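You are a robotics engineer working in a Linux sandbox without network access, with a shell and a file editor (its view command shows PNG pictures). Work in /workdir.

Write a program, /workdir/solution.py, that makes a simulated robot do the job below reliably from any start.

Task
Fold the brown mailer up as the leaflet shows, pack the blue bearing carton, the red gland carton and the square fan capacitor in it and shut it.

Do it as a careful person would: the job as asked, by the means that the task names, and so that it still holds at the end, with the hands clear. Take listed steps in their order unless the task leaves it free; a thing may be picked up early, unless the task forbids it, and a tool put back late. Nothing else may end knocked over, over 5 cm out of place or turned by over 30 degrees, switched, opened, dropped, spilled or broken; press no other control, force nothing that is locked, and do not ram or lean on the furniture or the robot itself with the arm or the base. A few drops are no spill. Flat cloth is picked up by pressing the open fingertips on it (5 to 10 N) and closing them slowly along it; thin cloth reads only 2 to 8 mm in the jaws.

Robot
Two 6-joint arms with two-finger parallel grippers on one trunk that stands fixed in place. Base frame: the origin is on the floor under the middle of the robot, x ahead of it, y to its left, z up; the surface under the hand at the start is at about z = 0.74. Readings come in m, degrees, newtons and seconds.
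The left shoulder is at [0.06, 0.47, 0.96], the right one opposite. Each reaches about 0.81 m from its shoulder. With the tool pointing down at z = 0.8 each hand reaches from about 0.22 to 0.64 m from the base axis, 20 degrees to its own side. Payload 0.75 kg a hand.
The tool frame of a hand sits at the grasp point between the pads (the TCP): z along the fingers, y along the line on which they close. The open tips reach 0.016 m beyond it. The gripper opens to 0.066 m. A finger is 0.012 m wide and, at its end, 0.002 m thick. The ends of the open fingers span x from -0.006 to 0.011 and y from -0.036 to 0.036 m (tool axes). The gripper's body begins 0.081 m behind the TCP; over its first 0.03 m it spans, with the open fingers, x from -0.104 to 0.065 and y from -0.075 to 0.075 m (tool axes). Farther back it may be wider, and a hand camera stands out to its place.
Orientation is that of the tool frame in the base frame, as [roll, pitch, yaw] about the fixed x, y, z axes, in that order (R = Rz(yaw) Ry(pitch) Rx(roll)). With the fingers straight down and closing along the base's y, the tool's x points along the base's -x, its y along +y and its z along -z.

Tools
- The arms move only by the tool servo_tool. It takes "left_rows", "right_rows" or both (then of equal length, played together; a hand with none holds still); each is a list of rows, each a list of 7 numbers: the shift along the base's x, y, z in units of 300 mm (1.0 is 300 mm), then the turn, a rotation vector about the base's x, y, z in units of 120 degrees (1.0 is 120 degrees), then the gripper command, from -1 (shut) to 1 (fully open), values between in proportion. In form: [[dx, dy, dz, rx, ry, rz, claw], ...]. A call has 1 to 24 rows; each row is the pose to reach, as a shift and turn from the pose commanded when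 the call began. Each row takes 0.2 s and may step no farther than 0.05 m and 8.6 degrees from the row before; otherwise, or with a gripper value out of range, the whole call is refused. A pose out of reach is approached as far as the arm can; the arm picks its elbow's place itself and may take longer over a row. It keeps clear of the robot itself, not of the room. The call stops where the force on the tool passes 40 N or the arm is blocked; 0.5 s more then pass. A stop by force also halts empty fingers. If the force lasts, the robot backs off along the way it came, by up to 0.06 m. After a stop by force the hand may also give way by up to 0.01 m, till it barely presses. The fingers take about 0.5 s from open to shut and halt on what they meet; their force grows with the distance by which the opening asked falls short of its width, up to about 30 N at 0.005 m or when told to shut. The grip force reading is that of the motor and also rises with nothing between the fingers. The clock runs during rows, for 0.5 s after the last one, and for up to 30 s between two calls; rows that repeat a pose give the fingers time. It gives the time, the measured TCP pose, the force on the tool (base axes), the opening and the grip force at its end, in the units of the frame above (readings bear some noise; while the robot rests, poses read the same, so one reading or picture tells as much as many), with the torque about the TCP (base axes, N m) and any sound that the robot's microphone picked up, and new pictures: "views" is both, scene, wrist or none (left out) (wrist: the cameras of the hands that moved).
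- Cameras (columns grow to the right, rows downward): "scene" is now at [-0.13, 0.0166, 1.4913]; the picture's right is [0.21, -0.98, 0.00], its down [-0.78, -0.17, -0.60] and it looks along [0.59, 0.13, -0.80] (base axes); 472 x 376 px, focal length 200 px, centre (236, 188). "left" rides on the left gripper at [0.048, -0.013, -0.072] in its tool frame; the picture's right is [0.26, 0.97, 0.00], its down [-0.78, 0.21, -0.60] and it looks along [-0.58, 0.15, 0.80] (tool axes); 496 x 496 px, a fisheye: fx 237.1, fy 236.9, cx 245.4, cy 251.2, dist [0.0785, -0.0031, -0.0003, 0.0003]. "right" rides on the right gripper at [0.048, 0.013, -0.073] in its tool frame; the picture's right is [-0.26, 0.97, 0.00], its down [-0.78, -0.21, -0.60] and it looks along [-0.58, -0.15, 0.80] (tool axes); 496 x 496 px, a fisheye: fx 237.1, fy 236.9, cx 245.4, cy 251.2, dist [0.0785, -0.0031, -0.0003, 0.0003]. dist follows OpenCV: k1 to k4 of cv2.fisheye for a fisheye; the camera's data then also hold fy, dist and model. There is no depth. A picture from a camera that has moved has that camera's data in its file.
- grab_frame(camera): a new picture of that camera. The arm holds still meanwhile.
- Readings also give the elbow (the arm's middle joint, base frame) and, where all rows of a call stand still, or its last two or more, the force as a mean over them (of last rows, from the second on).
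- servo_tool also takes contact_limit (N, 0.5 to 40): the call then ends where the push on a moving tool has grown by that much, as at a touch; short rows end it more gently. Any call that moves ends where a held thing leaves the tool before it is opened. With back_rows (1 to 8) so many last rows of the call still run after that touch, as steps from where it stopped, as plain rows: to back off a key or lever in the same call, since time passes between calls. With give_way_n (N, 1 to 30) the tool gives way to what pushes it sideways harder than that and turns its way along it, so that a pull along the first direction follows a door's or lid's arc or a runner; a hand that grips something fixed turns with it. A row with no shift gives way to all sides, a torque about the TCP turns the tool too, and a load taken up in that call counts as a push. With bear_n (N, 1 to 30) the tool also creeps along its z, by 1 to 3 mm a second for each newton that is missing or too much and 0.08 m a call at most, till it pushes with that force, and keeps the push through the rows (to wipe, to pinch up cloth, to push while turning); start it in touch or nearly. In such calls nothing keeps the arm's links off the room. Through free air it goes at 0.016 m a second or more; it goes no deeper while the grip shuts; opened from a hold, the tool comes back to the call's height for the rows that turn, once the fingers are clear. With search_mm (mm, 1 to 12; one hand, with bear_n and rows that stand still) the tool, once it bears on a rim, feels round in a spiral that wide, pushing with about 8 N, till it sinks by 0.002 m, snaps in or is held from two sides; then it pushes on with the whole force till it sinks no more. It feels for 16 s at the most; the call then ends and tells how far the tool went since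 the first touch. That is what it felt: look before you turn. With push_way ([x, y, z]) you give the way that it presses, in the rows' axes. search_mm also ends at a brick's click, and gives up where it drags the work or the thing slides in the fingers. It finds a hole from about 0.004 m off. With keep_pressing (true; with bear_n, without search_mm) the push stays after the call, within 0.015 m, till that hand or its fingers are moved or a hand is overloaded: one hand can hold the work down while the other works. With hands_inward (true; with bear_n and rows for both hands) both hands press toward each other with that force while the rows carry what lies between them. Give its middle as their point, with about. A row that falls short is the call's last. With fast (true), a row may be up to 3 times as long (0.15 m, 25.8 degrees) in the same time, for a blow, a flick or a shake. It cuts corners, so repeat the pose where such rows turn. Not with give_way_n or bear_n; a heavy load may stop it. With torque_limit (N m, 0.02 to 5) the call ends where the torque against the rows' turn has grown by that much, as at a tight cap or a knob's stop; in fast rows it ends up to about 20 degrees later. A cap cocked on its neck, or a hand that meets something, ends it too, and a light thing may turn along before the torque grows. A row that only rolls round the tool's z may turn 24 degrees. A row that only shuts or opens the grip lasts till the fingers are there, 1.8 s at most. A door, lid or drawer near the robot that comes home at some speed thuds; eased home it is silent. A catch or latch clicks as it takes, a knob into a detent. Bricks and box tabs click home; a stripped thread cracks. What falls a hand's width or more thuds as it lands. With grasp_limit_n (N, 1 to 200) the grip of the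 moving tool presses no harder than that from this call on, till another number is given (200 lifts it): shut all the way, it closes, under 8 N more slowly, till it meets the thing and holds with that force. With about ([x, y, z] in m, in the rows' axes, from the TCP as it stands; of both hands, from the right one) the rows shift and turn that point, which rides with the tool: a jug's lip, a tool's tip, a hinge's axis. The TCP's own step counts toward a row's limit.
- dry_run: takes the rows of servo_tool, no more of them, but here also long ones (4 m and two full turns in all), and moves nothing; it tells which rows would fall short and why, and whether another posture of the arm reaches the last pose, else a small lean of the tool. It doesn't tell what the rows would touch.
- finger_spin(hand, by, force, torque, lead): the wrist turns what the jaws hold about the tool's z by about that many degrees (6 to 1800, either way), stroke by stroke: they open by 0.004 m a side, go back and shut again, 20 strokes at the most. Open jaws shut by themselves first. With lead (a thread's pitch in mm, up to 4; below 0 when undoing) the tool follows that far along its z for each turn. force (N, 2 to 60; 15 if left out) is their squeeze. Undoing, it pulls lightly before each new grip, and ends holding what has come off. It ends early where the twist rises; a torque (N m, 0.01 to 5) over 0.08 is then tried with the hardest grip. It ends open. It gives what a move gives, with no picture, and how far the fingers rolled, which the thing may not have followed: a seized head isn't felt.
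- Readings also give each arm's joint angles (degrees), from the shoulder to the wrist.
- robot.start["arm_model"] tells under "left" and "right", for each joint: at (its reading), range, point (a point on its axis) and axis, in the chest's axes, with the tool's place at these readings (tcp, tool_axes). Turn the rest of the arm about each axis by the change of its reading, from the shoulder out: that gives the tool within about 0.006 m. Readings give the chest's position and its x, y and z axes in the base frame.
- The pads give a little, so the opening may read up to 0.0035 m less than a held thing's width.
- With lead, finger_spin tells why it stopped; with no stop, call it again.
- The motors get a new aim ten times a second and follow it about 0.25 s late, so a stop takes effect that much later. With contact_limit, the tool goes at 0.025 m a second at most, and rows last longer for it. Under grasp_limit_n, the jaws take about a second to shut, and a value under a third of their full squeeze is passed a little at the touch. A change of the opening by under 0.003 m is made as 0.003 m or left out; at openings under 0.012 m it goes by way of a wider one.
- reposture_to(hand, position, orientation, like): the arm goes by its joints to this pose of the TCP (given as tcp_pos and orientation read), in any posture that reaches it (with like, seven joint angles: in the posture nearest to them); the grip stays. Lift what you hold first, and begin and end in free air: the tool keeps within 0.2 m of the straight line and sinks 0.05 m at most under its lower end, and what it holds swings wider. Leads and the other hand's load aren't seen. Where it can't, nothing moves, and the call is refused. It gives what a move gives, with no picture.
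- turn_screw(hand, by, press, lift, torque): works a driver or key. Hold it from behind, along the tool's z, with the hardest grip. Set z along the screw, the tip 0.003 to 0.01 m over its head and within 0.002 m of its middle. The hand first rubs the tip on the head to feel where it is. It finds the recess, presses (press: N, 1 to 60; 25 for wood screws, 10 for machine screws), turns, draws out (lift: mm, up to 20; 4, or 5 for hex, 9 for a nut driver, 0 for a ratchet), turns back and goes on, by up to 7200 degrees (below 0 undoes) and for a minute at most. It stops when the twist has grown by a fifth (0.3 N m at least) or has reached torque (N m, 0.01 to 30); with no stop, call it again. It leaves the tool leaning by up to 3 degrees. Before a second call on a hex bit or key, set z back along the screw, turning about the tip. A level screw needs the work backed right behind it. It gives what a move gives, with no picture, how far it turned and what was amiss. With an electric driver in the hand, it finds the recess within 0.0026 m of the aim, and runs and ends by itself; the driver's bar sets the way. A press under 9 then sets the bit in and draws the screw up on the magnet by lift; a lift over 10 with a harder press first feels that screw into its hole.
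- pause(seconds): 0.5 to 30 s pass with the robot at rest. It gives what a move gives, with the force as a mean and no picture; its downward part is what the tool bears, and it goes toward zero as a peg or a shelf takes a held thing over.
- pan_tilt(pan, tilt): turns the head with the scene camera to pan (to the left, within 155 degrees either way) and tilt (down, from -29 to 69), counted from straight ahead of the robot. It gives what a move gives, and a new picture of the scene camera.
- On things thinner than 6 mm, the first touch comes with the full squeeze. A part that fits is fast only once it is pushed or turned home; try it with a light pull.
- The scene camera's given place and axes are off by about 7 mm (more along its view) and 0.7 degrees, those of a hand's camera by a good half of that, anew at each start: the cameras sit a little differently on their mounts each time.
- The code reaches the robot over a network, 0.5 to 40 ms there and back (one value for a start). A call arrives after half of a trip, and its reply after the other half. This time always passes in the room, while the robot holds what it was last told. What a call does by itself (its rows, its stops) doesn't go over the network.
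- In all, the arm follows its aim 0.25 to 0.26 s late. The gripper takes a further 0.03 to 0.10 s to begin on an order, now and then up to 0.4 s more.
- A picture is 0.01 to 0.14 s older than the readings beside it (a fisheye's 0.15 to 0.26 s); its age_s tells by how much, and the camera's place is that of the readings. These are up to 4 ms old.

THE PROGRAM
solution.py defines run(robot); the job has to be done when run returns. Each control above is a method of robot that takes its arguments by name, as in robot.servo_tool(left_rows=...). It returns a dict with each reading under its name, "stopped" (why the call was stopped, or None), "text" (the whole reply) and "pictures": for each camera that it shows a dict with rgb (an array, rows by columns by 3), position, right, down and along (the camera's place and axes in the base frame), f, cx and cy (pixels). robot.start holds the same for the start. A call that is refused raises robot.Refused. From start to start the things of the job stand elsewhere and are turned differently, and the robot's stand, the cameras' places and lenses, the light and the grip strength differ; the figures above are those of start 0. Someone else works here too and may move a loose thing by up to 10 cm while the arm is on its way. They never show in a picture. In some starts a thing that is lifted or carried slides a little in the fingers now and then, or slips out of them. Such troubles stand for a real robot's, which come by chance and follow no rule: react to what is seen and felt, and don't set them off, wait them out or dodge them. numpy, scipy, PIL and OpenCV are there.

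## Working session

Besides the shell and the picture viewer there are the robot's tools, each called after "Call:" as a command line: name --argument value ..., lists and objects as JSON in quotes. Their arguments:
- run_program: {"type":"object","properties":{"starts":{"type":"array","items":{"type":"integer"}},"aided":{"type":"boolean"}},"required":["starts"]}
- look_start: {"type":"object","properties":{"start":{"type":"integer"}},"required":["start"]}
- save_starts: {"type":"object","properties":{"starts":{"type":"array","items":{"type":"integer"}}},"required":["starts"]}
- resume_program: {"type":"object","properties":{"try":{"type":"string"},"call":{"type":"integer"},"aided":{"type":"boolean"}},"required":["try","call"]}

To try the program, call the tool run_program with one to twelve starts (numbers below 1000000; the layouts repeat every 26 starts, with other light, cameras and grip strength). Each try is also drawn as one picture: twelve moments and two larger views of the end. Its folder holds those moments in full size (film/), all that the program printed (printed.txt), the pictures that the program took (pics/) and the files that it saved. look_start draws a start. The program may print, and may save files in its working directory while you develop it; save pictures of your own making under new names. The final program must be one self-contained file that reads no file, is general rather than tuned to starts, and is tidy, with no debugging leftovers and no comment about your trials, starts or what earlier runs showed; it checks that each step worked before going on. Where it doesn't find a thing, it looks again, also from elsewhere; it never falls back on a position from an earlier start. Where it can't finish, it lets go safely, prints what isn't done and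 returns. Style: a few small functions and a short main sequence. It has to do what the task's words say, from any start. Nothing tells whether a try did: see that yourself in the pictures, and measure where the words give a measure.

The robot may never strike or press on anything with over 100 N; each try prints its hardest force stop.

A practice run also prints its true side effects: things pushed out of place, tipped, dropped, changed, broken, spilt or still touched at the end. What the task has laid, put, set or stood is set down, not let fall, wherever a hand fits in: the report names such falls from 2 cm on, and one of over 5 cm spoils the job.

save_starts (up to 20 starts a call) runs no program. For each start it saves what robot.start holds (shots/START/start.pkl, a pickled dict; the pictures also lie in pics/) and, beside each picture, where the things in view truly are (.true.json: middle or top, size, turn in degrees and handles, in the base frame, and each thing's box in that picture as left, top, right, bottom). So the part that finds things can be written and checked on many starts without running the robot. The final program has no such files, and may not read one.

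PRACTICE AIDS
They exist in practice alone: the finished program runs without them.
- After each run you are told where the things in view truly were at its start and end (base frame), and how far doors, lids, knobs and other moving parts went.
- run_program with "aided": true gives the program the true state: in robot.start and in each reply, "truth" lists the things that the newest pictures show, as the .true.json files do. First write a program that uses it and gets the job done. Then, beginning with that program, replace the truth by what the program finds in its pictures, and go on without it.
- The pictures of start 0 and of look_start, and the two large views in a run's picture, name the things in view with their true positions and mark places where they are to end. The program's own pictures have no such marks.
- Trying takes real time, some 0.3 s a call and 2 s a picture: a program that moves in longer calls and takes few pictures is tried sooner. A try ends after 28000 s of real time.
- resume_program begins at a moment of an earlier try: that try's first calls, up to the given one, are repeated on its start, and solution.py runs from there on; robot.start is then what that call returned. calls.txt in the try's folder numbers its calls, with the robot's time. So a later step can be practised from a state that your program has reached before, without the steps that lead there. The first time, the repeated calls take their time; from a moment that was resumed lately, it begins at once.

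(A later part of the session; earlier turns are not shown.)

```bash
cd /workdir && sed -n 1,290p job.py
```

```text
from dev import *
OTHER = {'left': 'right', 'right': 'left'}
UP = np.array([0, 0, 1.])
WALLS = {'front': -1, 'back': 1}
BENCH = 390.0

class Stuck(Exception):
    pass

# ---------------------------------------------------------------- poses by the mailer

def each(path):
    return {hand: path(hand) for hand in HANDS}

def raised(X, height):
    return pose(p=height * UP) @ X

def backed(X, length):
    return X @ pose(p=[0, 0, -length])

def finger(width=OPEN):
    """The tip of the finger that lies lowest when a hand leans in from its side; with a negative width, the other one."""
    return TIP + [0, width / 2, 0]

def place(c, hand, at, lean=0, heading=90, roll=-90, point=TIP, tilt=0):
    """A hand's pose by the mailer's axes, mirrored for the right hand; at heading 90 it leans in from its own side, at 0 from the front."""
    s = SIDE[hand]
    R = hand_at(np.zeros(3), -heading * s, lean, roll * s)[:3, :3] @ turn([0, -tilt, 0])
    return c.box @ pose(R, np.multiply(at, [1, s, 1]) - R @ (point * [1, s, 1]))

def where(c, hand, point=TIP):
    s = SIDE[hand]
    return apply(inv(c.box) @ c.arms[hand].pose, point * [1, s, 1]) * [1, s, 1]

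def on_panel(c, hand, name, u, w, off=0, **angles):
    """Where a point of the blank's underside gets to, by the hand's mirrored axes, with the creases at these angles."""
    s, full = SIDE[hand], lambda key: key if key in PANELS else f'{hand} {key}'.replace('_', ' ')
    frames = panel_frames({**c.angles, **{full(key): angle for key, angle in angles.items()}})
    return apply(frames[full(name)], [u, s * w, -off]) * [1, s, 1]

def side_arc(u, hinge, radius, angle):
    a = np.radians(angle)
    return np.array([u, hinge + radius * np.cos(a), CARD / 2 + radius * np.sin(a)])

def stand_by(c, hand):
    c.move(**{hand: place(c, hand, [-60, 200, 130], 35)})

def lookout(hand, variant=0):
    x, y, z, yaw = ((330, 460, 220, -20), (400, 330, 260, -70), (440, 480, 240, 30))[variant % 3]
    return hand_at([x, y * SIDE[hand], TABLE + z], yaw * SIDE[hand])

def withdraw(c, variant=0):
    c.move(250, **each(lambda hand: (lookout(hand, variant), OPEN)))

def press(c, force, *hands):
    for hand in hands:
        c.arms[hand].load = -force * UP
    c.move(hold=4, **{hand: (None, None) for hand in hands})

# ---------------------------------------------------------------- finding the blank and making room

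def find_blank(c):
    """Find the flat blank and calibrate both arms and the scene camera on it."""
    for hand in HANDS:
        c.jump(hand, lookout(hand))
    for pan in (0, 0, 20, -20):
        c.take(c.robot.pan_tilt(pan=pan, tilt=54))
        scene = c.view('scene')
        c.box, score = search_mailer(scene, {}, np.array([380, 0]), 280, np.arange(-60, 61, 3))
        say('blank', score, c.box[:2, 3], yaw_of(c.box))
        if score > .25:
            surveyed = c.survey()
            withdraw(c)
            if surveyed:
                return c.align_scene()
    raise Stuck('the flat mailer was not found')

def slide(c, x):
    """Drag the mailer with two fingertips to the middle of the table, square to the robot."""
    goal = planar(x, 0, 0)
    for _ in range(4):
        if apart(c.box, goal) < 14:
            return
        u, shift = np.interp(c.box[0, 3], [260, 380], [40, -10]), np.clip(c.box[1, 3] / 2, -90, 90)
        both = lambda box, z: each(lambda hand: box @ inv(c.box) @ place(c, hand, [u, 130 - shift * SIDE[hand], z], 25))
        c.move(**{hand: (X, 0) for hand, X in both(c.box, 70).items()})
        c.go(**both(c.box, 10))
        if c.look(HANDS) < 12:
            c.move(30, 0, **both(c.box, 2))
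            for arm in c.arms.values():
                arm.load = -5 * UP
            c.move(**both(c.box, 2))
            c.move(60, **each(lambda hand: [both(blend(c.box, goal, s), 2)[hand] for s in (.25, .5, .75, 1)]))
            for arm in c.arms.values():
                arm.load = np.zeros(3)
            c.box = goal
        c.move(**each(lambda hand: [raised(c.arms[hand].target, z) for z in (0, 10, 80)]))
        c.look(HANDS)
    if apart(c.box, goal) > 40:
        raise Stuck('the mailer would not slide into place')

# ---------------------------------------------------------------- handling the items

def spot_item(c, name, wrong=()):
    """Find an item roughly, by the best sighting of the three cameras that lies off the leaflet and off the places found empty."""
    barred = lambda P: ((P[..., 0] > c.depth - 10) & (abs(P[..., 1]) < 250)) + sum(norm(P - spot, axis=-1) < 30 for spot in wrong)
    sightings = [search_item(c.bare_view(camera), name, np.array([460, y]), (250, size), 4, barred=barred)
                 for camera, y, size in (('scene', 0, 660), ('left', 360, 300), ('right', -360, 300))]
    say('spot', name, *[np.r_[score * 100, X[:2, 3]] for X, score in sightings], item_truth(c, name))
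    return max(sightings, key=lambda sighting: sighting[1])[0]

def touches_mailer(c, X, margin=8):
    frames = panel_frames(c.angles)
    P = np.vstack([apply(inv(X) @ c.box @ frames[name], points[:, :3]) for name, points in RIMS.items()])
    return any(((P > low - margin) & (P < high + margin)).all(1).any() for low, high in BULK)

def grasps(c, hand, name, leans, worst=8):
    """Ways to hold an item by two of its sides, each as the hand's pose in the item's frame; the best first."""
    arm, item, found = c.arms[hand], c.items[name], []
    others = [other[:3, 3] for key, other in c.items.items() if key != name]
    for yaw in range(90, 450, 90 if ITEMS[name][1] == ITEMS[name][2] else 180):
        for lean in leans:
            hold = hand_at([0, 0, 4.5], yaw, lean)
            (q, easy), (_, easy_above) = arm.solve(item @ hold), arm.solve(item @ backed(hold, 60))
            body = apply(item @ hold, BODY)
            crowded = sum(norm(apply(item @ hold, finger(w)) - other) < 48 for other in others for w in (OPEN, -OPEN))
            crowded += ((body[:, 0] > c.depth - 15) & (abs(body[:, 1]) < 330)).any()
            crowded += 2 * any(touches_mailer(c, item @ backed(hold, length)) for length in (0, 35)) + 9 * touches_mailer(c, item @ backed(hold, 70))
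            if crowded <= worst and easy and easy_above and not ((body[:, 0] < 185) & (body[:, 2] < TABLE + 105)).any():
                found.append((abs(lean) + abs(q[5]) / 10 + 50 * crowded, hold))
    return [hold for _, hold in sorted(found, key=lambda pair: pair[0])]

def close_in(c, name):
    """Bring the nearer hand over an item and measure its place from there; tells which hand."""
    wrong = []
    for attempt in range(9):
        hand = HANDS[int(c.items[name][1, 3] < 0)]
        holds = grasps(c, hand, name, LEANS)
        if holds:
            c.swing(hand, c.items[name] @ backed(holds[0], 70), OPEN)
            seen, score = search_item(c.bare_view(hand), name, c.items[name][:2, 3], 50, 1)
            say('close', name, score * 100, seen[:2, 3], yaw_of(seen), item_truth(c, name))
            if score > .5:
                shift, c.items[name] = norm((seen - c.items[name])[:3, 3]), seen
                if shift < 25:
                    return hand
                continue
        wrong.append(c.items[name][:3, 3])
        c.swing(hand, lookout(hand))
        withdraw(c, attempt)
        c.items[name] = spot_item(c, name, wrong[-2:])
        withdraw(c)
    raise Stuck(f'the {name} was not found within reach')

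def holds_item(c, hand, name):
    return abs(c.arms[hand].width - ITEMS[name][1] + 1) < 4

def pick(c, hand, name, hold):
    """Take an item up a little; tells the hand's pose in the item's frame, or None if it isn't held."""
    arm, width = c.arms[hand], ITEMS[name][1]
    c.swing(hand, c.items[name] @ backed(hold, 50), OPEN)
    seen, score = search_item(c.bare_view(hand), name, c.items[name][:2, 3], 16, 1)
    say('pick', name, score * 100, seen[:2, 3], yaw_of(seen), item_truth(c, name))
    if score < .5:
        return None
    period = 90 if width == ITEMS[name][2] else 180
    item = c.items[name] = planar(*seen[:2, 3], yaw_of(c.items[name]) + (yaw_of(seen @ inv(c.items[name])) + period / 2) % period - period / 2)
    c.go(80, **{hand: item @ backed(hold, 24)})
    c.move(50, **{hand: item @ hold})
    say('down', apply(inv(item) @ arm.pose, TIP))
    if arm.pose[2, 3] < arm.target[2, 3] + 5:
        c.squeeze = 18
        c.move(hold=5, **{hand: (None, 0)})
        say('grip', arm.width)
        if holds_item(c, hand, name):
            c.carrying = True
            held = inv(item) @ arm.pose
            c.move(80, **{hand: raised(item @ hold, 26)})
            if holds_item(c, hand, name):
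                return held
    release(c, hand, OPEN)

def release(c, hand, width):
    c.squeeze, c.carrying = 200, False
    c.move(hold=3, **{hand: (None, width)})
    c.move(**{hand: backed(c.arms[hand].target, 70)})

def in_the_way(c, p, x):
    """Whether a point of the table lies where the hands will work, or where the blank will pass on its way there."""
    swept = np.vstack([apply(blend(c.box, planar(x, 0, 0), s), FLAT_RIM[::3, :3]) for s in np.linspace(.15, 1, 7)])
    return abs(p[1]) < (415 if abs(p[0] - BENCH) < 105 else 335) or norm(swept[:, :2] - p[:2], axis=1).min() < 48

def parking(c, hand, name, hold, scene, x):
    """The free spot nearest to the hand's side of the work, where it can set the item down."""
    rgb, P = top_view(*scene, (430, 450 * SIDE[hand]), (220, 200), 5, TABLE)
    bare = (colours(rgb)['green'] > .1) | (norm(P - c.items[name][:3, 3], axis=2) < 50)
    room = cv2.distanceTransform(bare.astype(np.uint8), cv2.DIST_L2, 5)[8:-8:2, 8:-8:2] * 5
    spots = P[8:-8:2, 8:-8:2].reshape(-1, 3)
    for k in np.argsort(norm(spots[:, :2] - [400, 440 * SIDE[hand]], axis=1) + 20 * np.maximum(65 - room.ravel(), 0)):
        spot = planar(*spots[k, :2], yaw_of(c.items[name]))
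        if not in_the_way(c, spots[k], x) and c.arms[hand].solve(spot @ hold)[1]:
            return spot

def park(c, name, x):
    """Carry an item, low over the table, to a free spot beside the work."""
    for _ in range(6):
        scene = c.view('scene')
        hand = close_in(c, name)
        for hold in grasps(c, hand, name, LEANS):
            spot = parking(c, hand, name, hold, scene, x)
            if spot is not None:
                break
        else:
            break
        held = pick(c, hand, name, hold)
        if held is not None:
            c.move(120, **{hand: raised(spot @ held, 26)})
            if holds_item(c, hand, name):
                c.move(50, **{hand: raised(spot @ held, .5)})
            c.items[name] = c.arms[hand].pose @ inv(held)
            c.items[name] = planar(*c.items[name][:2, 3], yaw_of(c.items[name]))
            release(c, hand, OPEN)
            close_in(c, name)
        c.swing(hand, lookout(hand))
        if held is not None and not in_the_way(c, c.items[name][:3, 3] + [0, 12 * SIDE[hand], 0], x):
            return
    raise Stuck(f'the {name} could not be moved out of the way')

def make_room(c):
    """Clear the items from the work and lay the blank there, short of the leaflet."""
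    c.depth = free_depth(c.view('scene'))
    x = np.clip(c.depth - 305, 290, BENCH)
    c.items = {name: spot_item(c, name) for name in ITEMS}
    for name in sorted(ITEMS, key=lambda name: -abs(c.items[name][1, 3])):
        if in_the_way(c, c.items[name][:3, 3] - [0, 10 * np.sign(c.items[name][1, 3]), 0], x):
            park(c, name, x)
    mark(c, 'parked')
    c.look()
    slide(c, x)
    c.survey()

# ---------------------------------------------------------------- folding

def pry_up(c, hand, name, u, edge, angle, tilt=0):
    """Press one finger on the card, shut the other on a flap's edge, and tip the hand over."""
    arm, gap = c.arms[hand], 3
    corner = np.array([5. * (tilt > 0), 0, 0])
    at = lambda z, a=0, width=OPEN: place(c, hand, [u, edge + gap - OPEN, z], 1.8 - a, point=finger(-width) + corner, tilt=tilt)
    c.move(**{hand: (at(70), OPEN)})
    for force in (14, 16, 18, 18):
        c.go(**{hand: (at(12), OPEN)})
        c.look([hand])
        c.go(40, .7, **{hand: at(6)})
        c.move(20, 0, **{hand: at(2.5)})
        arm.contact = finger(-OPEN * arm.side) + corner
        press(c, force, hand)
        c.squeeze, arm.grip = 4, 0
        c.move(hold=6, **{hand: at(2.5, 0, OPEN - gap)})
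        say('shut', arm.width, where(c, hand, finger(-arm.width) + corner), where(c, hand, finger(arm.width) + corner))
        for a in (3, 12, angle):
            if arm.width > 55:
                c.move(**{hand: at(2.5, a, arm.width)})
        say('tipped', arm.width, where(c, hand, finger(-arm.width) + corner), where(c, hand, finger(arm.width) + corner), c.reply[hand + '_contact_force'])
        lifted = arm.width > 50
        c.squeeze, arm.grip, arm.load = 200, OPEN if lifted else arm.width, np.zeros(3)
        c.move(hold=5, **{hand: (None, None)})
        c.move(**{hand: [raised(arm.target, 20), (at(70), OPEN)]})
        arm.contact = TIP
        if lifted:
            c.angles[name] = .55 * angle - 5
            return stand_by(c, hand)
    raise Stuck(f'the {name} would not lift')

def ear_grip(c, hand, wall, angle, depth=10, radius=42):
    """The pose that holds an ear near its crease, from the side, when its wall stands at `angle`."""
    s, ear = SIDE[hand], f'{hand} {wall} ear'
    along = hand_at(np.zeros(3), -90 * s, 45 + angle / 45 + 12 * (wall == 'back') * np.sin(np.radians(angle)))[:3, 2]
    bend = np.degrees(np.arctan(panel_frames({wall: angle})[wall][:3, 2] @ along / (s * along[1])))
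    c.angles.update({wall: angle, ear: bend})
    E = panel_frames(c.angles)[ear]
    return c.box @ tool(apply(E, [WALLS[wall] * (56.5 + radius), s * (95 + depth), CARD / 2]), along, -s * E[:3, 2])

def pinch_ears(c, wall):
    at = lambda hand, r, a, width, z=0: (place(c, hand, side_arc((98.5 - 6 * (r > 30)) * WALLS[wall], 95, r, a) + z * UP, 45 + 10 * (a < 20), point=finger(width)), width)
    c.move(**each(lambda hand: at(hand, 75, 0, OPEN, 60)))
    c.go(**each(lambda hand: at(hand, 66, 0, OPEN, 8)))
    c.look(HANDS, [f'{hand} {wall} ear' for hand in HANDS])
    c.go(40, **each(lambda hand: at(hand, 58, 0, OPEN, 3)))
    c.move(60, **each(lambda hand: [at(hand, 41, 6, OPEN), at(hand, 41, 35, 40), at(hand, 24, 33, 16)]))
    snap(c, 'fork', HANDS)
```

```bash
cd /workdir && sed -n 290,550p job.py; cat dev.py; cat solution.py; cat fake.py
```

```text
    snap(c, 'fork', HANDS)
    c.move(40, **each(lambda hand: (ear_grip(c, hand, wall, 0), 12)))
    c.move(hold=4, **each(lambda hand: (None, 0)))
    snap(c, 'pinch', HANDS)

def roll_wall(c, wall, most=160):
    flip = lambda: [c.jump(hand, place(c, hand, [60, 220, 130], 50), True) for hand in HANDS if wall == 'back']
    flip()
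    pinch_ears(c, wall)
    arc = lambda a, b: each(lambda hand: [ear_grip(c, hand, wall, t) for t in np.linspace(a, b, int(abs(b - a) / 9) + 2)[1:]])
    c.move(**arc(0, most))
    snap(c, 'press', ('scene', 'left'))
    c.move(**arc(most, 90))
    c.move(hold=3, **each(lambda hand: (None, 24)))
    c.move(**each(lambda hand: backed(c.arms[hand].target, 70)))
    c.look(HANDS, [wall, *(f'{hand} {wall} ear' for hand in HANDS)])
    snap(c, 'free', ('scene', 'left'))
    c.move(**each(lambda hand: place(c, hand, [60 * WALLS[wall], 240, 130], 50)))
    flip()

def fold_wall(c, wall):
    for hand in HANDS:
        pry_up(c, hand, f'{hand} {wall} ear', 80 * WALLS[wall], 147.3, 33, tilt=30 * (wall == 'back'))
    mark(c, wall + 'pried')
    roll_wall(c, wall)

def hold_down(c, hand, u, w, lean=20, force=12, **how):
    c.move(**{hand: (place(c, hand, [u, w, 90], lean, **how), 0)})
    c.go(**{hand: place(c, hand, [u, w, 8], lean, **how)})
    c.move(30, 0, **{hand: place(c, hand, [u, w, 2.5], lean, **how)})
    press(c, force, hand)

def wall_grip(c, hand, angle):
    """The pose that holds the back wall by its end, under the lid's wing."""
    s, lean = SIDE[hand], np.radians(65)
    return c.box @ panel_frames({'back': angle})['back'] @ tool([102, s * 85, CARD / 2], [-np.cos(lean), -s * np.sin(lean), 0], [0, 0, -s])

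def hold_back_wall(c, hand, angle):
    c.swing(hand, raised(backed(wall_grip(c, hand, c.angles['back']), 85), 10), 32)
    c.go(80, **{hand: wall_grip(c, hand, c.angles['back'])})
    c.move(hold=4, **{hand: (None, 0)})
    c.arms[hand].load = -7 * UP
    c.move(**{hand: wall_grip(c, hand, angle)})
    c.angles['back'] = angle

def sweep_back_ear(c, hand, most=165):
    poke = lambda bend, out=40, up=0: place(c, hand, on_panel(c, hand, 'back ear', 90, 95 + out, 4, back_ear=bend) + up * UP, 54, tilt=np.interp(bend, [0, 100, 160], [2, 8, 18]))
    c.move(**{hand: (poke(-25, 75, 15), 0)})
    c.go(**{hand: poke(-28)})
    c.move(100, **{hand: [poke(bend) for bend in np.linspace(-10, most, 12)]})
    snap(c, 'swept', ('scene', hand))
    c.move(**{hand: [poke(bend) for bend in (135, 110, 85, 60, 45)] + [poke(30, 70, 50)]})
    c.angles[hand + ' back ear'] = 86

def pinch_front_ear(c, hand):
    """Sweep the ear round with one finger and pinch it to the front wall with the other."""
    at = lambda u, width, w, z=28: (place(c, hand, [u, w, z], 35, roll=180, point=finger(width)), width)
    c.swing(hand, *at(-88, 0, 150, 90))
    c.go(**{hand: at(-88, 0, 139)})
    c.move(80, **{hand: [at(-66, 0, 139), at(-66, 22, 137), at(-66, 42, 125), at(-66, 48, 103)]})
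    snap(c, 'round', ('scene', hand))
    c.move(80, **{hand: [at(-66, 42, 78), at(-64, 24, 62)]})
    c.squeeze = 12
    c.move(hold=4, **{hand: (at(-59, 6, 60)[0], 0)})
    snap(c, 'pinch', ('scene', hand))
    c.squeeze = 200
    c.move(80, **{hand: [at(-59, 22, 62), at(-59, 34, 80), at(-59, 38, 102), at(-72, 50, 116), at(-72, 50, 150, 90)]})
    c.angles[hand + ' front ear'] = 86

def side_grip(c, hand, outer, fold, reach=36, lean=None, width=None):
    """The upper fingertip on the inner wall and the lower one on the outer wall, or as near to it as `lean` and `width` allow."""
    top = min(.47 * fold, 64)
    upper = on_panel(c, hand, 'inner', -12, 168.2 + reach, outer=outer, top=top, inner=fold - top)
    lower = on_panel(c, hand, 'outer', -12, 127.7, outer=outer)
    if lean is None:
        lean, width = np.degrees(np.arctan2(upper[2] - lower[2], lower[1] - upper[1])), norm(upper - lower)
    return place(c, hand, upper, lean, point=finger(-width), tilt=np.interp(lean, [10, 45], [20, 6])), width

def side_path(c, hand):
    return [side_grip(c, hand, *a) for a in (
        (0, 4, 50, 45, 0), (8, 20, 44, 45, 0), (30, 30, 42, 47, 0), (45, 36, 40, 49, 20), (60, 44, 37, 50, 54), (80, 60, 36, 50, 60),
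        (90, 90), (90, 112), (90, 135), (90, 155), (90, 170), (90, 180))]

def roll_side(c, hand):
    c.move(**{hand: (place(c, hand, [-12, 245, 60], 45), 0)})
    c.go(**{hand: place(c, hand, [-12, 240, 7], 45)})
    for k, p in enumerate(side_path(c, hand)):
        c.move(60, **{hand: p})
        if k > 5: snap(c, str(k), ('scene', hand))
    c.move(hold=4, **{hand: (None, 0)})
    snap(c, 'shut', ('scene', hand))
    c.move(**{hand: side_grip(c, hand, 90, 180, 39, -6, 9)[0]})
    snap(c, 'drawn', ('scene', hand))

def lock_side(c, hand):
    """Rock the pinched side wall till both its tabs click into their slots."""
    arm = c.arms[hand]
    pivot = where(c, hand, finger(arm.width))
    rock = lambda lean: c.move(hold=3, **{hand: (place(c, hand, pivot, lean, point=finger(arm.width), tilt=20), 0)})
    for lean in (2, 8, 0, -7, 4, 11, -2, -10, 14, -13):
        if c.clicks < 2:
            rock(lean)
            snap(c, f'rock{lean}', ('scene',))
    rock(1)

def square_up(c):
    """With both side walls in the hands, draw the tray to the place where it is packed."""
    goal = planar(BENCH - 30, 0, 0)
    for arm in c.arms.values():
        arm.load = np.zeros(3)
    c.move(40, **each(lambda hand: goal @ inv(c.box) @ c.arms[hand].target))
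    c.box = goal

def seat_sides(c):
    """Press both side walls down on their tabs."""
    top = lambda z: each(lambda hand: (place(c, hand, [-15, 85, z], 45, roll=-60), 0))
    let_go(c, *HANDS)
    c.move(**top(90))
    c.go(**top(72))
    c.move(30, **top(65))
    press(c, 12, *HANDS)
    press(c, 0, *HANDS)
    c.move(**top(90))
    c.move(**each(lambda hand: place(c, hand, [-60, 200, 130], 35)))

def let_go(c, *hands):
    for hand in hands:
        c.arms[hand].load = np.zeros(3)
    c.move(hold=3, **{hand: (None, 26) for hand in hands})
    c.move(**{hand: backed(c.arms[hand].target, 70) for hand in hands})

# ---------------------------------------------------------------- packing

SPOTS = {'square fan capacitor': (28, 0, -25), 'blue bearing carton': (-16, -32, -4), 'red gland carton': (-16, 32, -4)}

def carry_in(c, hand, name):
    """Carry the held item round the lid and over a side wall, and set it down in the mailer."""
    (u, v, lean), s = SPOTS[name], SIDE[hand]
    at = lambda u, v, z, lean=lean: c.box @ hand_at([u, v, CARD + 4.5 + z], 180, lean)
    steps = (lambda: c.swing(hand, at(-40, 270 * s, 30, 0)), c.look, lambda: c.move(**{hand: [at(-35, 200 * s, 80, -4), at(u - 20, v, 80)]}),
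             lambda: c.go(60, **{hand: at(u - 4, v, 62)}), lambda: c.go(60, **{hand: at(u, v, 22)}))
    for step in steps:
        step()
        if not holds_item(c, hand, name):
            return False
    for z in (12, 0):
        if c.arms[hand].pose[2, 3] < c.arms[hand].target[2, 3] + 3:
            c.move(30, **{hand: at(u, v, z)})
    c.squeeze, c.carrying = 200, False
    c.move(hold=3, **{hand: (None, ITEMS[name][1] + 9)})
    c.move(80, **{hand: at(u - 10 * (lean < -10), v, 80)})
    snap(c, 'laid', (hand, 'scene'))
    say(item_truth(c, name))
    c.move(**{hand: [at(u - 25, v, 90), at(-40, 270 * s, 100, 0)]})
    return True

def pack(c, name):
    for attempt in range(6):
        hand = close_in(c, name)
        holds = grasps(c, hand, name, SPOTS[name][2:], attempt)
        if not holds:
            park(c, name, BENCH)
        elif pick(c, hand, name, holds[0]) is not None:
            done = carry_in(c, hand, name)
            c.squeeze, c.carrying = 200, False
            c.swing(hand, lookout(hand), OPEN)
            if done:
                del c.items[name]
                return
    raise Stuck(f'the {name} could not be packed')

# ---------------------------------------------------------------- shutting the lid

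def tuck_grip(c, hand, bend):
    """The pose that holds the tuck flap by its end, from the side, when it is bent by `bend`."""
    s = SIDE[hand]
    return c.box @ panel_frames({**c.angles, 'tuck': bend})['tuck'] @ tool([263, s * 62, CARD / 2], [0, -s, 0], [0, 0, s])

def hold_tuck(c, hand, bend):
    X = tuck_grip(c, hand, c.angles['tuck'])
    c.swing(hand, backed(X, 100), 26)
    c.look([hand], ['lid', 'tuck'])
    X = tuck_grip(c, hand, c.angles['tuck'])
    c.go(100, **{hand: [backed(X, 45), X]})
    c.move(hold=4, **{hand: (None, 0)})
    c.arms[hand].load = -5 * UP
    c.move(**{hand: tuck_grip(c, hand, bend)})

def bend_tuck(c, hand):
    c.move(**{hand: [tuck_grip(c, hand, bend) for bend in np.arange(15, 136, 15)]})
    snap(c, 'tuck', ('scene', hand))
    c.move(**{hand: [tuck_grip(c, hand, bend) for bend in (115, 95, 75, 55, 40)]})
    c.angles['tuck'] = 42

def on_wing(c, hand, bend, lid=None, along=80, out=24, off=1):
    """A shut hand's tips on the outside of the lid's wing."""
    return place(c, hand, on_panel(c, hand, 'wing', 119.5 + along, 87 + out, off, wing=bend, lid=c.angles['lid'] if lid is None else lid), 60), 0

def sweep_wing(c, hand):
    c.swing(hand, *on_wing(c, hand, -20, along=70, out=110))
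    c.go(**{hand: on_wing(c, hand, -30, along=65, out=40, off=4)})
    c.move(100, **{hand: [on_wing(c, hand, bend, along=65, out=40, off=3) for bend in np.linspace(-10, 105, 8)]})
    snap(c, 'wing', ('scene', hand))
    c.move(**{hand: [on_wing(c, hand, bend, along=65, out=out) for bend, out in ((75, 40), (45, 40), (20, 70), (15, 110))]})
    c.angles[hand + ' wing'] = 54

def crease_lid(c):
    """Bend the wings and the tuck flap forward, each while the other hand steadies the lid."""
    hold_tuck(c, 'right', 0)
    sweep_wing(c, 'left')
    bend_tuck(c, 'right')
    hold_tuck(c, 'left', 42)
    let_go(c, 'right')
    sweep_wing(c, 'right')
    c.move(left=tuck_grip(c, 'left', 50))
    let_go(c, 'left')
    c.angles['tuck'] = 64

def lead_wings_in(c):
    """Press both wings in from the sides and draw the lid forward by them till they are between the walls."""
    c.move(**each(lambda hand: on_wing(c, hand, 20, out=110)))
    c.look(HANDS, ['lid', 'tuck', 'left wing', 'right wing'])
    c.go(**each(lambda hand: on_wing(c, hand, c.angles[hand + ' wing'], along=82, off=8)))
    c.move(50, **each(lambda hand: [on_wing(c, hand, bend, along=82) for bend in (62, 80, 100)]))
    snap(c, 'in', ('scene', 'left'))
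    for lid in np.linspace(c.angles['lid'], 54, 7)[1:]:
        c.move(50, **each(lambda hand: on_wing(c, hand, 100, lid, 82 - lid / 6)))
        snap(c, f'lid{lid:.0f}', ('scene',))
    c.angles.update({'lid': 54, 'left wing': 90, 'right wing': 90})
    c.move(40, **each(lambda hand: backed(c.arms[hand].target, 15)))
    c.move(**each(lambda hand: place(c, hand, [-60, 200, 130], 35)))

def corner_grip(c, hand, lid, bend, gap=0):
    """One fingertip on the lid and the other on the tuck flap, either side of their crease."""
    back, front = (on_panel(c, hand, name, 229.5 + r, 25, gap, lid=lid, tuck=bend) for name, r in (('lid', -26), ('tuck', 26)))
    width, lean = norm(back - front), np.degrees(np.arctan2(back[2] - front[2], back[0] - front[0]))
    return place(c, hand, (back + front) / 2, lean, 0, 90), width

def tuck_in(c, hand):
    lid, bend = c.angles['lid'], c.angles['tuck']
    X, width = corner_grip(c, hand, lid, bend)
    c.swing(hand, backed(X, 60), width + 8)
    c.go(**{hand: backed(X, 10)})
    c.move(30, **{hand: (backed(X, -3), width + 4)})
    snap(c, 'corner', ('scene', hand))
    for s in (.33, .67, 1):
        c.move(40, **{hand: corner_grip(c, hand, lid + s * (56 - lid), bend + s * (116 - bend))})
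        snap(c, 'pinch', ('scene',))
    for lid, bend in ((62, 116), (68, 112), (73, 108)):
        c.move(40, **{hand: corner_grip(c, hand, lid, bend)})
        snap(c, f'lid{lid}', ('scene',))
    on_lid = lambda lid, lean, width: (place(c, hand, on_panel(c, hand, 'lid', 203, 25, lid=lid), lean, 0, 90, finger(-width)), width)
    c.move(40, **{hand: [on_lid(76, 25, 45), on_lid(82, 15, 62), on_lid(93, 5, 62)]})
    press(c, 10, hand)
    snap(c, 'pressed', ('scene', hand))
    press(c, 0, hand)
    c.move(**{hand: backed(c.arms[hand].target, 70)})
    c.angles.update({'lid': 88, 'tuck': 90})
import pickle, glob, os, numpy as np
from lib import *
np.set_printoptions(suppress=True,precision=1,linewidth=200)
class Rec:
    """wraps the robot: counts calls, keeps a log"""
    def __init__(s,robot,n=0): s._r=robot; s.n=n; s.start=robot.start; s.Refused=robot.Refused; s.log=[]; s.truth=None
    def __getattr__(s,k):
        f=getattr(s._r,k)
        def g(**a):
            r=f(**a); s.n+=1
            if r.get('truth'): s.truth=r['truth']
            return r
        return g
def key(r): return (round(r['t'],1),tuple(r['left_joint angles']),tuple(r['right_joint angles']))
def mark(c,name):
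    rob=c.robot; c.take(rob.pause(seconds=.5)); c.robot=None
    pickle.dump((key(c.reply),rob.n,c),open(f'ck_{name}.pkl','wb')); c.robot=rob
    print('MARK',name,'call',rob.n,'t',c.reply['t'])
def begin(robot):
    if robot.start['t']<0.01: return Cell(Rec(robot)),None
    for f in sorted(glob.glob('/workdir/runs/*/ck_*.pkl'),reverse=True):
        k,n,c=pickle.load(open(f,'rb'))
        if abs(k[0]-robot.start['t'])<.25 and np.allclose(k[1]+k[2],key(robot.start)[1]+key(robot.start)[2],atol=1.6):
            c.robot=Rec(robot,n); c.take(robot.start); print('resumed',f); return c,os.path.basename(f)[3:-4]
    raise Exception('no checkpoint',key(robot.start))
SH={'brown mailer ':'','left ':'L','right ':'R',' wall':'',' ear':'E','lid wing':'wing',' flap':'','wall ':''}
def truth(c):
    out={}
    for t in c.robot.truth or []:
        n=t['name']
        if 'now' in t:
            for a,b in SH.items(): n=n.replace(a,b)
            out[n]=t['now']
        elif n=='brown mailer': out['box']=(t['centre'],t['yaw']+90,t['tilt'])
    return out
def tipof(c,h): return apply(inv(c.box)@c.arms[h].pose,TIP)
def snap(c,tag,cams=('scene',)):
    T={}; pics={}
    for cam in cams:
        pics[cam]=(c.bare_view if tag=='item' else c.view)(cam); T.update(truth(c))
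    c.nsnap=getattr(c,'nsnap',0)+1
    pickle.dump((pics,c.box,{h:(a.pose,a.width) for h,a in c.arms.items()},T,dict(c.angles)),open(f'snap_{c.nsnap:03d}_{tag}.pkl','wb'))
    print(tag,'L',tipof(c,'left'),round(c.arms['left'].width,1),'R',tipof(c,'right'),round(c.arms['right'].width,1),' '.join(f'{k}={v}' for k,v in T.items() if k=='box' or abs(v)>1))
    return T
_take=Cell.take
def take(self,reply):
    _take(self,reply)
    odd=[l[:150] for l in reply['text'].split('\n') if 'out of reach' in l or l.startswith('stopped') or 'sound' in l or 'hear' in l]
    if odd: print('   !!',reply['t'],odd)
Cell.take=take
_look=Cell.look
def short(n):
    for a,b in SH.items(): n=n.replace(a,b)
    return n
def look(c,*a,**k):
    d=_look(c,*a,**k); T=truth(c); b=T.pop('box',None)
    e=np.r_[c.box[:2,3]-np.array(b[0][:2])*1000,yaw_of(c.box)-b[1]] if b else ''
    say('look',*[h[0] for h in (a[0] if a else ())],'n',getattr(c,'count',0),'moved',d,np.r_[c.box[:2,3],yaw_of(c.box)],'err',e,' '.join(f'{short(n)}={v:.0f}/{T.get(short(n),"?")}' for n,v in c.angles.items() if abs(v-T.get(short(n),v))>3))
    return d
Cell.look=look
def item_truth(c,name):
    for t in c.robot.truth or []:
        if t['name']==name: return np.r_[np.array(t['centre'])*1000,t['yaw'],t['tilt']]
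import sys; sys.path.insert(0,'/workdir')
from job import *
def run(robot):
    c,at=begin(robot)
    c.angles.update({'lid':0,'tuck':0})
    crease_lid(c)
    mark(c,'creased')
    lead_wings_in(c)
    c.look(HANDS,['lid','tuck'],{'lid':np.arange(10,66,5)})
    snap(c,'wings',('scene','left','right'))
    mark(c,'winged')
    if c.angles['lid']<42: return
    tuck_in(c,'right')
    stand_by(c,'right')
    snap(c,'end',('scene','left','right'))
"""offline kinematic check of solution.run from a checkpoint"""
import os,sys,pickle,glob,numpy as np,lib,dev
from lib import *
def boxpts(x,y,z,n=4): return np.stack(np.meshgrid(np.linspace(*x,n),np.linspace(*y,2*n),np.linspace(*z,n)),-1).reshape(-1,3)
def parts(w,side):
    F=[]
    for s in (1,-1):
        sec=np.array([[16,-2,8,0,2],[-20,-15,16,3.6,19],[-40,-22,24,5.6,25],[-55,-27,30,6,27],[-72,-27,30,6,28]],float)
        for z in np.arange(16,-73,-4):
            x0,x1,y0,y1=[np.interp(-z,-sec[:,0],sec[:,k]) for k in (1,2,3,4)]
            F+=[[x,s*(y+w/2),z] for x in np.linspace(x0,x1,4) for y in (y0,y1)]
    return {'finger':np.array(F),'rail':boxpts((-38,30),(-76,76),(-103,-72),6),'fish':boxpts((30,66),(-13*side-18,-13*side+18),(-92,-70)),
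            'd405':np.vstack([boxpts((-113,-60),(-22,22),(-135,-94)),boxpts((-60,-38),(-22,22),(-115,-95))]),'wrist':boxpts((-37,37),(-30,30),(-230,-103),5)}
def panel_gap(P,name):
    q=OUTLINES[name]; near=np.flatnonzero(abs(P[:,2]-1.5)<25)
    if not len(near): return 99
    d=np.array([-cv2.pointPolygonTest(q,(float(P[i,0]),float(P[i,1])),True) for i in near])
    return np.hypot(np.maximum(d,0),np.maximum(abs(P[near,2]-1.5)-1.5,0)).min()
def gaps(box,angles,X,w,side,skip=0):
    out={}; F=panel_frames(angles)
    for k,P in parts(w,side).items():
        P=P[P[:,2]<16-skip]
        for n in PANELS:
            g=panel_gap(apply(inv(box@F[n])@X,P),n)
            if g<8: out[k+'/'+n]=round(g)
    return out
class FakeRobot:
    n=0; truth=[dict(name='brown mailer',centre=0,yaw=0,tilt=0)]
    def pause(s,**k): return None
def install(c,verbose=False):
    from scipy.spatial import cKDTree
    st={'t':0}
    def commands(self,arm,steps,hold):
        out=[]
        for X,grip in steps:
            q=arm.inverse(X,arm.aim+arm.offsets,8)-arm.offsets
            out.append((X,grip,q,abs(q-arm.aim).max())); arm.aim,arm.grip=q,grip
        return out
    def play(self,cmds):
        import traceback
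        fr=[f for f in traceback.extract_stack() if f.filename.endswith(('job.py','solution.py'))][-1]
        warn={}
        def note(k,v,lo=True):
            warn[k]=round(float((min if lo else max)(warn.get(k,v),v)))
        for i in range(len(next(iter(cmds.values())))):
            st['t']+=.2; pts={}
            for h,a in self.arms.items():
                if h in cmds:
                    X,g,q,dq=cmds[h][i]; a.q=q; a.width=(g if self.squeeze>10 or g>0 else 62); e=norm((a.pose-X)[:3,3])+norm(turn_of(a.pose@inv(X)))
                    if e>1: note(h[0]+' IK',e,0)
                    if abs(q[4])<12: note(h[0]+' q6',abs(q[4]))
                    if dq>14: note(h[0]+' dq',dq,0)
                    m=np.minimum(q-a.limits[:,0],a.limits[:,1]-q)
                    if m.min()<4: note(h[0]+f' lim{m.argmin()}',m.min())
                pts[h]={k:apply(a.pose,P) for k,P in parts(a.width,a.side).items()}
                if h in cmds:
                    for k,P in pts[h].items():
                        if k!='finger' and P[:,2].min()<TABLE+9: note(h[0]+' table '+k,P[:,2].min()-TABLE)
                        d=np.hypot(np.maximum(P[:,0]-170,0),np.maximum(P[:,2]-830,0)).min()
                        if d<15: note(h[0]+' plate '+k,d)
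                    if verbose:
                        for k,g in gaps(self.box,self.angles,a.pose,a.width,a.side,25).items(): note(h[0]+' '+k,g)
            d=cKDTree(np.vstack(list(pts['left'].values()))).query(np.vstack(list(pts['right'].values())))[0].min()
            if d<25: note('hands',d)
        if warn: print(f'  {fr.name}:{fr.lineno}',warn)
        return True
    def jump(self,name,X,flip=False):
        a=self.arms[name]; q=a.inverse(X,a.q+a.offsets)
        if flip: q=np.r_[q[:3], q[3] % 360 - 180, -q[4], q[5] % 360 - 180]
        a.aim=a.q=a.inverse(X,q)-a.offsets; print('jump',name,a.q)
    def look(self,cams=(),free=(),search={}):
        for k,v in search.items(): self.angles[k]=v[-2] if v[-1]>60 else v[len(v)//2]
        return 0
    Cell.commands,Cell.play,Cell.jump,Cell.look=commands,play,jump,look
    Cell.go=lambda self,speed=150,within=1.5,**p:self.move(speed,**p)
    Cell.take=lambda self,r:None
    Cell.push=lambda self,speed=0,most=0,within=0,**k:(self.move(**k),{})[1]
    dev.snap=lambda *a,**k:{}
    dev.mark=lambda c,n:print('MARK',n,round(st['t']))
    dev.say=lib.say=lambda *a:None
    c.robot=FakeRobot()
    import job
    truth={'square fan capacitor':planar(488,-165,-101),'blue bearing carton':planar(398,440,112),'red gland carton':planar(571,367,108)}
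    truth.update(eval(os.environ.get('ITEMS','{}')))
    job.spot_item=lambda c,n,w=():c.items.get(n,truth[n]) if getattr(c,'faked',0) else truth[n]
    job.search_item=lambda view,n,centre,*a:(c.items[n],1)
    job.holds_item=lambda *a:True
    Cell.bare_view=Cell.view=lambda s,n:None
    job.top_view=lambda *a:top_view({'rgb':np.zeros((9,9,3),np.uint8)+np.uint8(TABLE_COLOUR),'f':0,'cx':4,'cy':4},np.eye(4),*a[-4:])
    Cell.view=lambda s,n:()
    job.item_truth=lambda *a:None
    for a in c.arms.values(): a.q=a.aim
if __name__=='__main__':
    f=sorted(glob.glob(f'runs/*/ck_{sys.argv[1]}.pkl'))[-1]; c=pickle.load(open(f,'rb'))[2]
    dev.begin=lambda r:(c,sys.argv[1])
    install(c,'-v' in sys.argv)
    if '-b' in sys.argv: c.box=planar(*eval(sys.argv[sys.argv.index('-b')+1]))
    import solution; solution.run(c.robot)
```

```bash
cd /workdir && cat runs/037_start25/printed.txt | cut -c1-260 | head -50; ls runs/037_start25; cat show.py
```

```text
resumed /workdir/runs/036_start25/ck_red.pkl
look r n 109 moved 6.9 [360.    0.7   0.3] err [3.  5.7 0.3] Rinner=90/85.0 Ltop=90/79.8 Rtop=90/94.4 tuck=-6/-0.0
wing L [ 26.4  83.5 130.2] 0.0 R [ 50.6 -59.1 208.1] 4.0 box=([0.337, -0.017, 0.741], 12.0, 0) Lwing=7.0 tuck=1.8 Ltop=79.8 lid=-1.6 Linner=99.4 Louter=89.6 back=89.8 LfrontE=89.5 Rtop=94.4 RbackE=89.5 Rinner=85.0
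tuck L [ 31.6 193.2 132.8] 0.0 R [ 30.8 -60.5 149.6] 2.0 box=([0.351, -0.006, 0.744], 3.0, 3) Rwing=-28.7 tuck=135.5 lid=3.4 Rtop=94.3 Lwing=1.2 RbackE=89.5 Rinner=85.0 Router=89.6 RfrontE=89.5 back=89.5 Ltop=79.8
look l n 187 moved 11.0 [354.6  -4.5   2.6] err [ 3.6  1.5 -0.4] Rinner=90/85.0 Ltop=90/79.9 Rtop=90/94.3 tuck=41/43.9 Lwing=54/1.2
wing L [ 32.1  62.7 198.6] 3.0 R [ 25.8 -85.1 129.9] 0.0 box=([0.329, 0.004, 0.741], -10.0, 0) Rwing=8.9 tuck=46.1 Lwing=1.2 lid=-3.2 Rtop=94.3 Router=89.6 Rinner=85.0 Ltop=79.9 back=90.0 RfrontE=89.5 LbackE=89.5
MARK creased call 749 t 935.1
look l r n 358 moved 27.7 [339.2  -1.   -5.4] err [ 3.2  1.  -0.4] Linner=90/99.4 Rinner=90/85.0 Ltop=90/79.9 Rtop=90/94.3 Lwing=57/1.2 Rwing=38/2.1
in L [ 33.7  84.4 147.2] 0.0 R [ 33.5 -86.2 145.8] 0.0 box=([0.341, 0.006, 0.741], -4.0, 0) Lwing=-1.5 Rtop=94.3 tuck=56.2 Ltop=79.9 lid=-1.3 RbackE=89.5 LbackE=89.5 Router=89.6 Linner=99.4 Rinner=85.0
lid10 L [ 21.7  85.2 141. ] 0.0 R [ 22.4 -85.2 139.8] 0.0 box=([0.341, 0.006, 0.741], -4.0, 0) Lwing=-1.5 Rtop=94.3 Ltop=79.9 tuck=56.2 lid=-1.3 Router=89.6 Linner=99.4 RbackE=89.5 Rinner=85.0 LbackE=89.5
lid19 L [ 10.5  84.8 134.2] 0.0 R [ 10.9 -84.5 131.6] 0.0 box=([0.341, 0.006, 0.741], -4.0, 0) Lwing=-1.5 Rtop=94.3 Ltop=79.9 lid=-1.3 tuck=56.2 Router=89.6 Rinner=85.0 Linner=99.4 Louter=89.6 RbackE=89.5
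lid27 L [  1.7  85.8 122.1] 0.0 R [  2.2 -84.3 123.9] 0.0 box=([0.341, 0.006, 0.741], -4.0, 0) Lwing=-1.5 Ltop=79.9 Rtop=94.3 Linner=99.4 Louter=89.6 Router=89.6 Rinner=85.0 LbackE=89.5 LfrontE=89.5 RfrontE=89.5
lid36 L [ -6.1  84.7 111.2] 0.0 R [ -4.4 -85.3 111.6] 0.0 box=([0.341, 0.006, 0.741], -4.0, 0) Ltop=79.9 Rtop=94.3 Lwing=-1.5 Linner=99.4 Louter=89.6 Router=89.6 Rinner=85.0 LfrontE=89.5 RfrontE=89.5 LbackE=89.5
lid45 L [-11.2  85.5 100.7] 0.0 R [-11.  -84.8 101.5] 0.0 box=([0.341, 0.006, 0.741], -4.0, 0) Ltop=79.9 Rtop=94.3 Lwing=-1.5 Linner=99.4 Louter=89.6 Router=89.6 Rinner=85.0 LfrontE=89.5 RfrontE=89.5 LbackE=89.5
lid54 L [-14.6  85.9  88.5] 0.0 R [-14.6 -85.3  89.3] 0.0 box=([0.341, 0.006, 0.741], -4.0, 0) Ltop=79.9 Rtop=94.3 Linner=99.4 Louter=89.6 Router=89.6 LfrontE=89.5 RfrontE=89.5 Rinner=85.0 LbackE=89.5 Lwing=-1.5
look l r n 314 moved 12.0 [345.    8.3  -4.7] err [ 4.   2.3 -0.7] Linner=90/99.4 Rinner=90/85.0 Ltop=90/79.9 Rtop=90/94.3 lid=17/-1.3 tuck=46/56.2 Lwing=90/-1.5 Rwing=90/0.4
wings L [-62.8 193.6 136.1] 0.0 R [ -68.2 -208.1  133.9] 0.0 box=([0.341, 0.006, 0.741], -4.0, 0) Ltop=79.9 Lwing=-1.5 Rtop=94.3 Louter=89.6 Linner=99.4 Router=89.6 Rinner=85.0 tuck=56.2 front=89.5 lid=-1.3
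MARK winged call 781 t 958.7
calls.txt
ck_creased.pkl
ck_winged.pkl
film
film.png
pics
printed.txt
snap_072_wing.pkl
snap_073_tuck.pkl
snap_074_wing.pkl
snap_075_in.pkl
snap_076_lid10.pkl
snap_077_lid19.pkl
snap_078_lid27.pkl
snap_079_lid36.pkl
snap_080_lid45.pkl
snap_081_lid54.pkl
snap_082_wings.pkl
solution.py
import sys,glob,pickle,numpy as np,cv2
from PIL import Image
from lib import *
def wire(im,pic,cam,box,ang,k):
    F=panel_frames(ang)
    for n,q in OUTLINES.items():
        for a,b in zip(q,np.roll(q,-1,0)):
            Q=np.c_[np.linspace(a,b,8),np.full(8,1.5)]
            cv2.polylines(im,[(((project(pic,apply(inv(cam)@box@F[n],Q))+.5)*k-.5)*16).astype(np.int32)],False,(255,0,255),1,cv2.LINE_AA,4)
def show(run,sel=None,cols=4,size=400,cams=None,out='v/a.png'):
    ims=[]
    for f in sorted(glob.glob(f'runs/{run}*/snap_*.pkl')):
        n=int(f.split('snap_')[1][:3])
        if sel and n not in sel: continue
        pics,box,arms,T,ang=pickle.load(open(f,'rb'))
        for cam,(pic,C) in pics.items():
            if cams and cam not in cams: continue
            im=np.clip(pic['rgb'],0,255).astype(np.uint8)
            if cam=='scene':
                x,y=project(pic,apply(inv(C)@box,[30,0,40])).astype(int); r=int(pic['f']*.3)
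                im=cv2.copyMakeBorder(im,200,200,200,200,0)[y-r+200:y+r+200,x-r+200:x+r+200]
            else: im=im[::-1,::-1]
            im=cv2.resize(np.ascontiguousarray(im),(size,size),interpolation=cv2.INTER_CUBIC if im.shape[0]<size else cv2.INTER_AREA)
            cv2.putText(im,f.split('snap_')[1][:-4]+' '+cam[0],(2,12),0,.45,(255,255,0)); ims.append(im)
    ims+=[np.zeros_like(ims[0])]*(-len(ims)%cols)
    Image.fromarray(np.vstack([np.hstack(ims[i:i+cols]) for i in range(0,len(ims),cols)])).save(out)
if __name__=='__main__':
    a=sys.argv+[None]*5
    show(a[1],eval(a[2]) if a[2] else None,int(a[3] or 4),int(a[4] or 400),a[5])
```

```bash
cd /workdir && python3 show.py 037 "[72,73,74,75]" 4 400 ""
```

```text
(no output)
```

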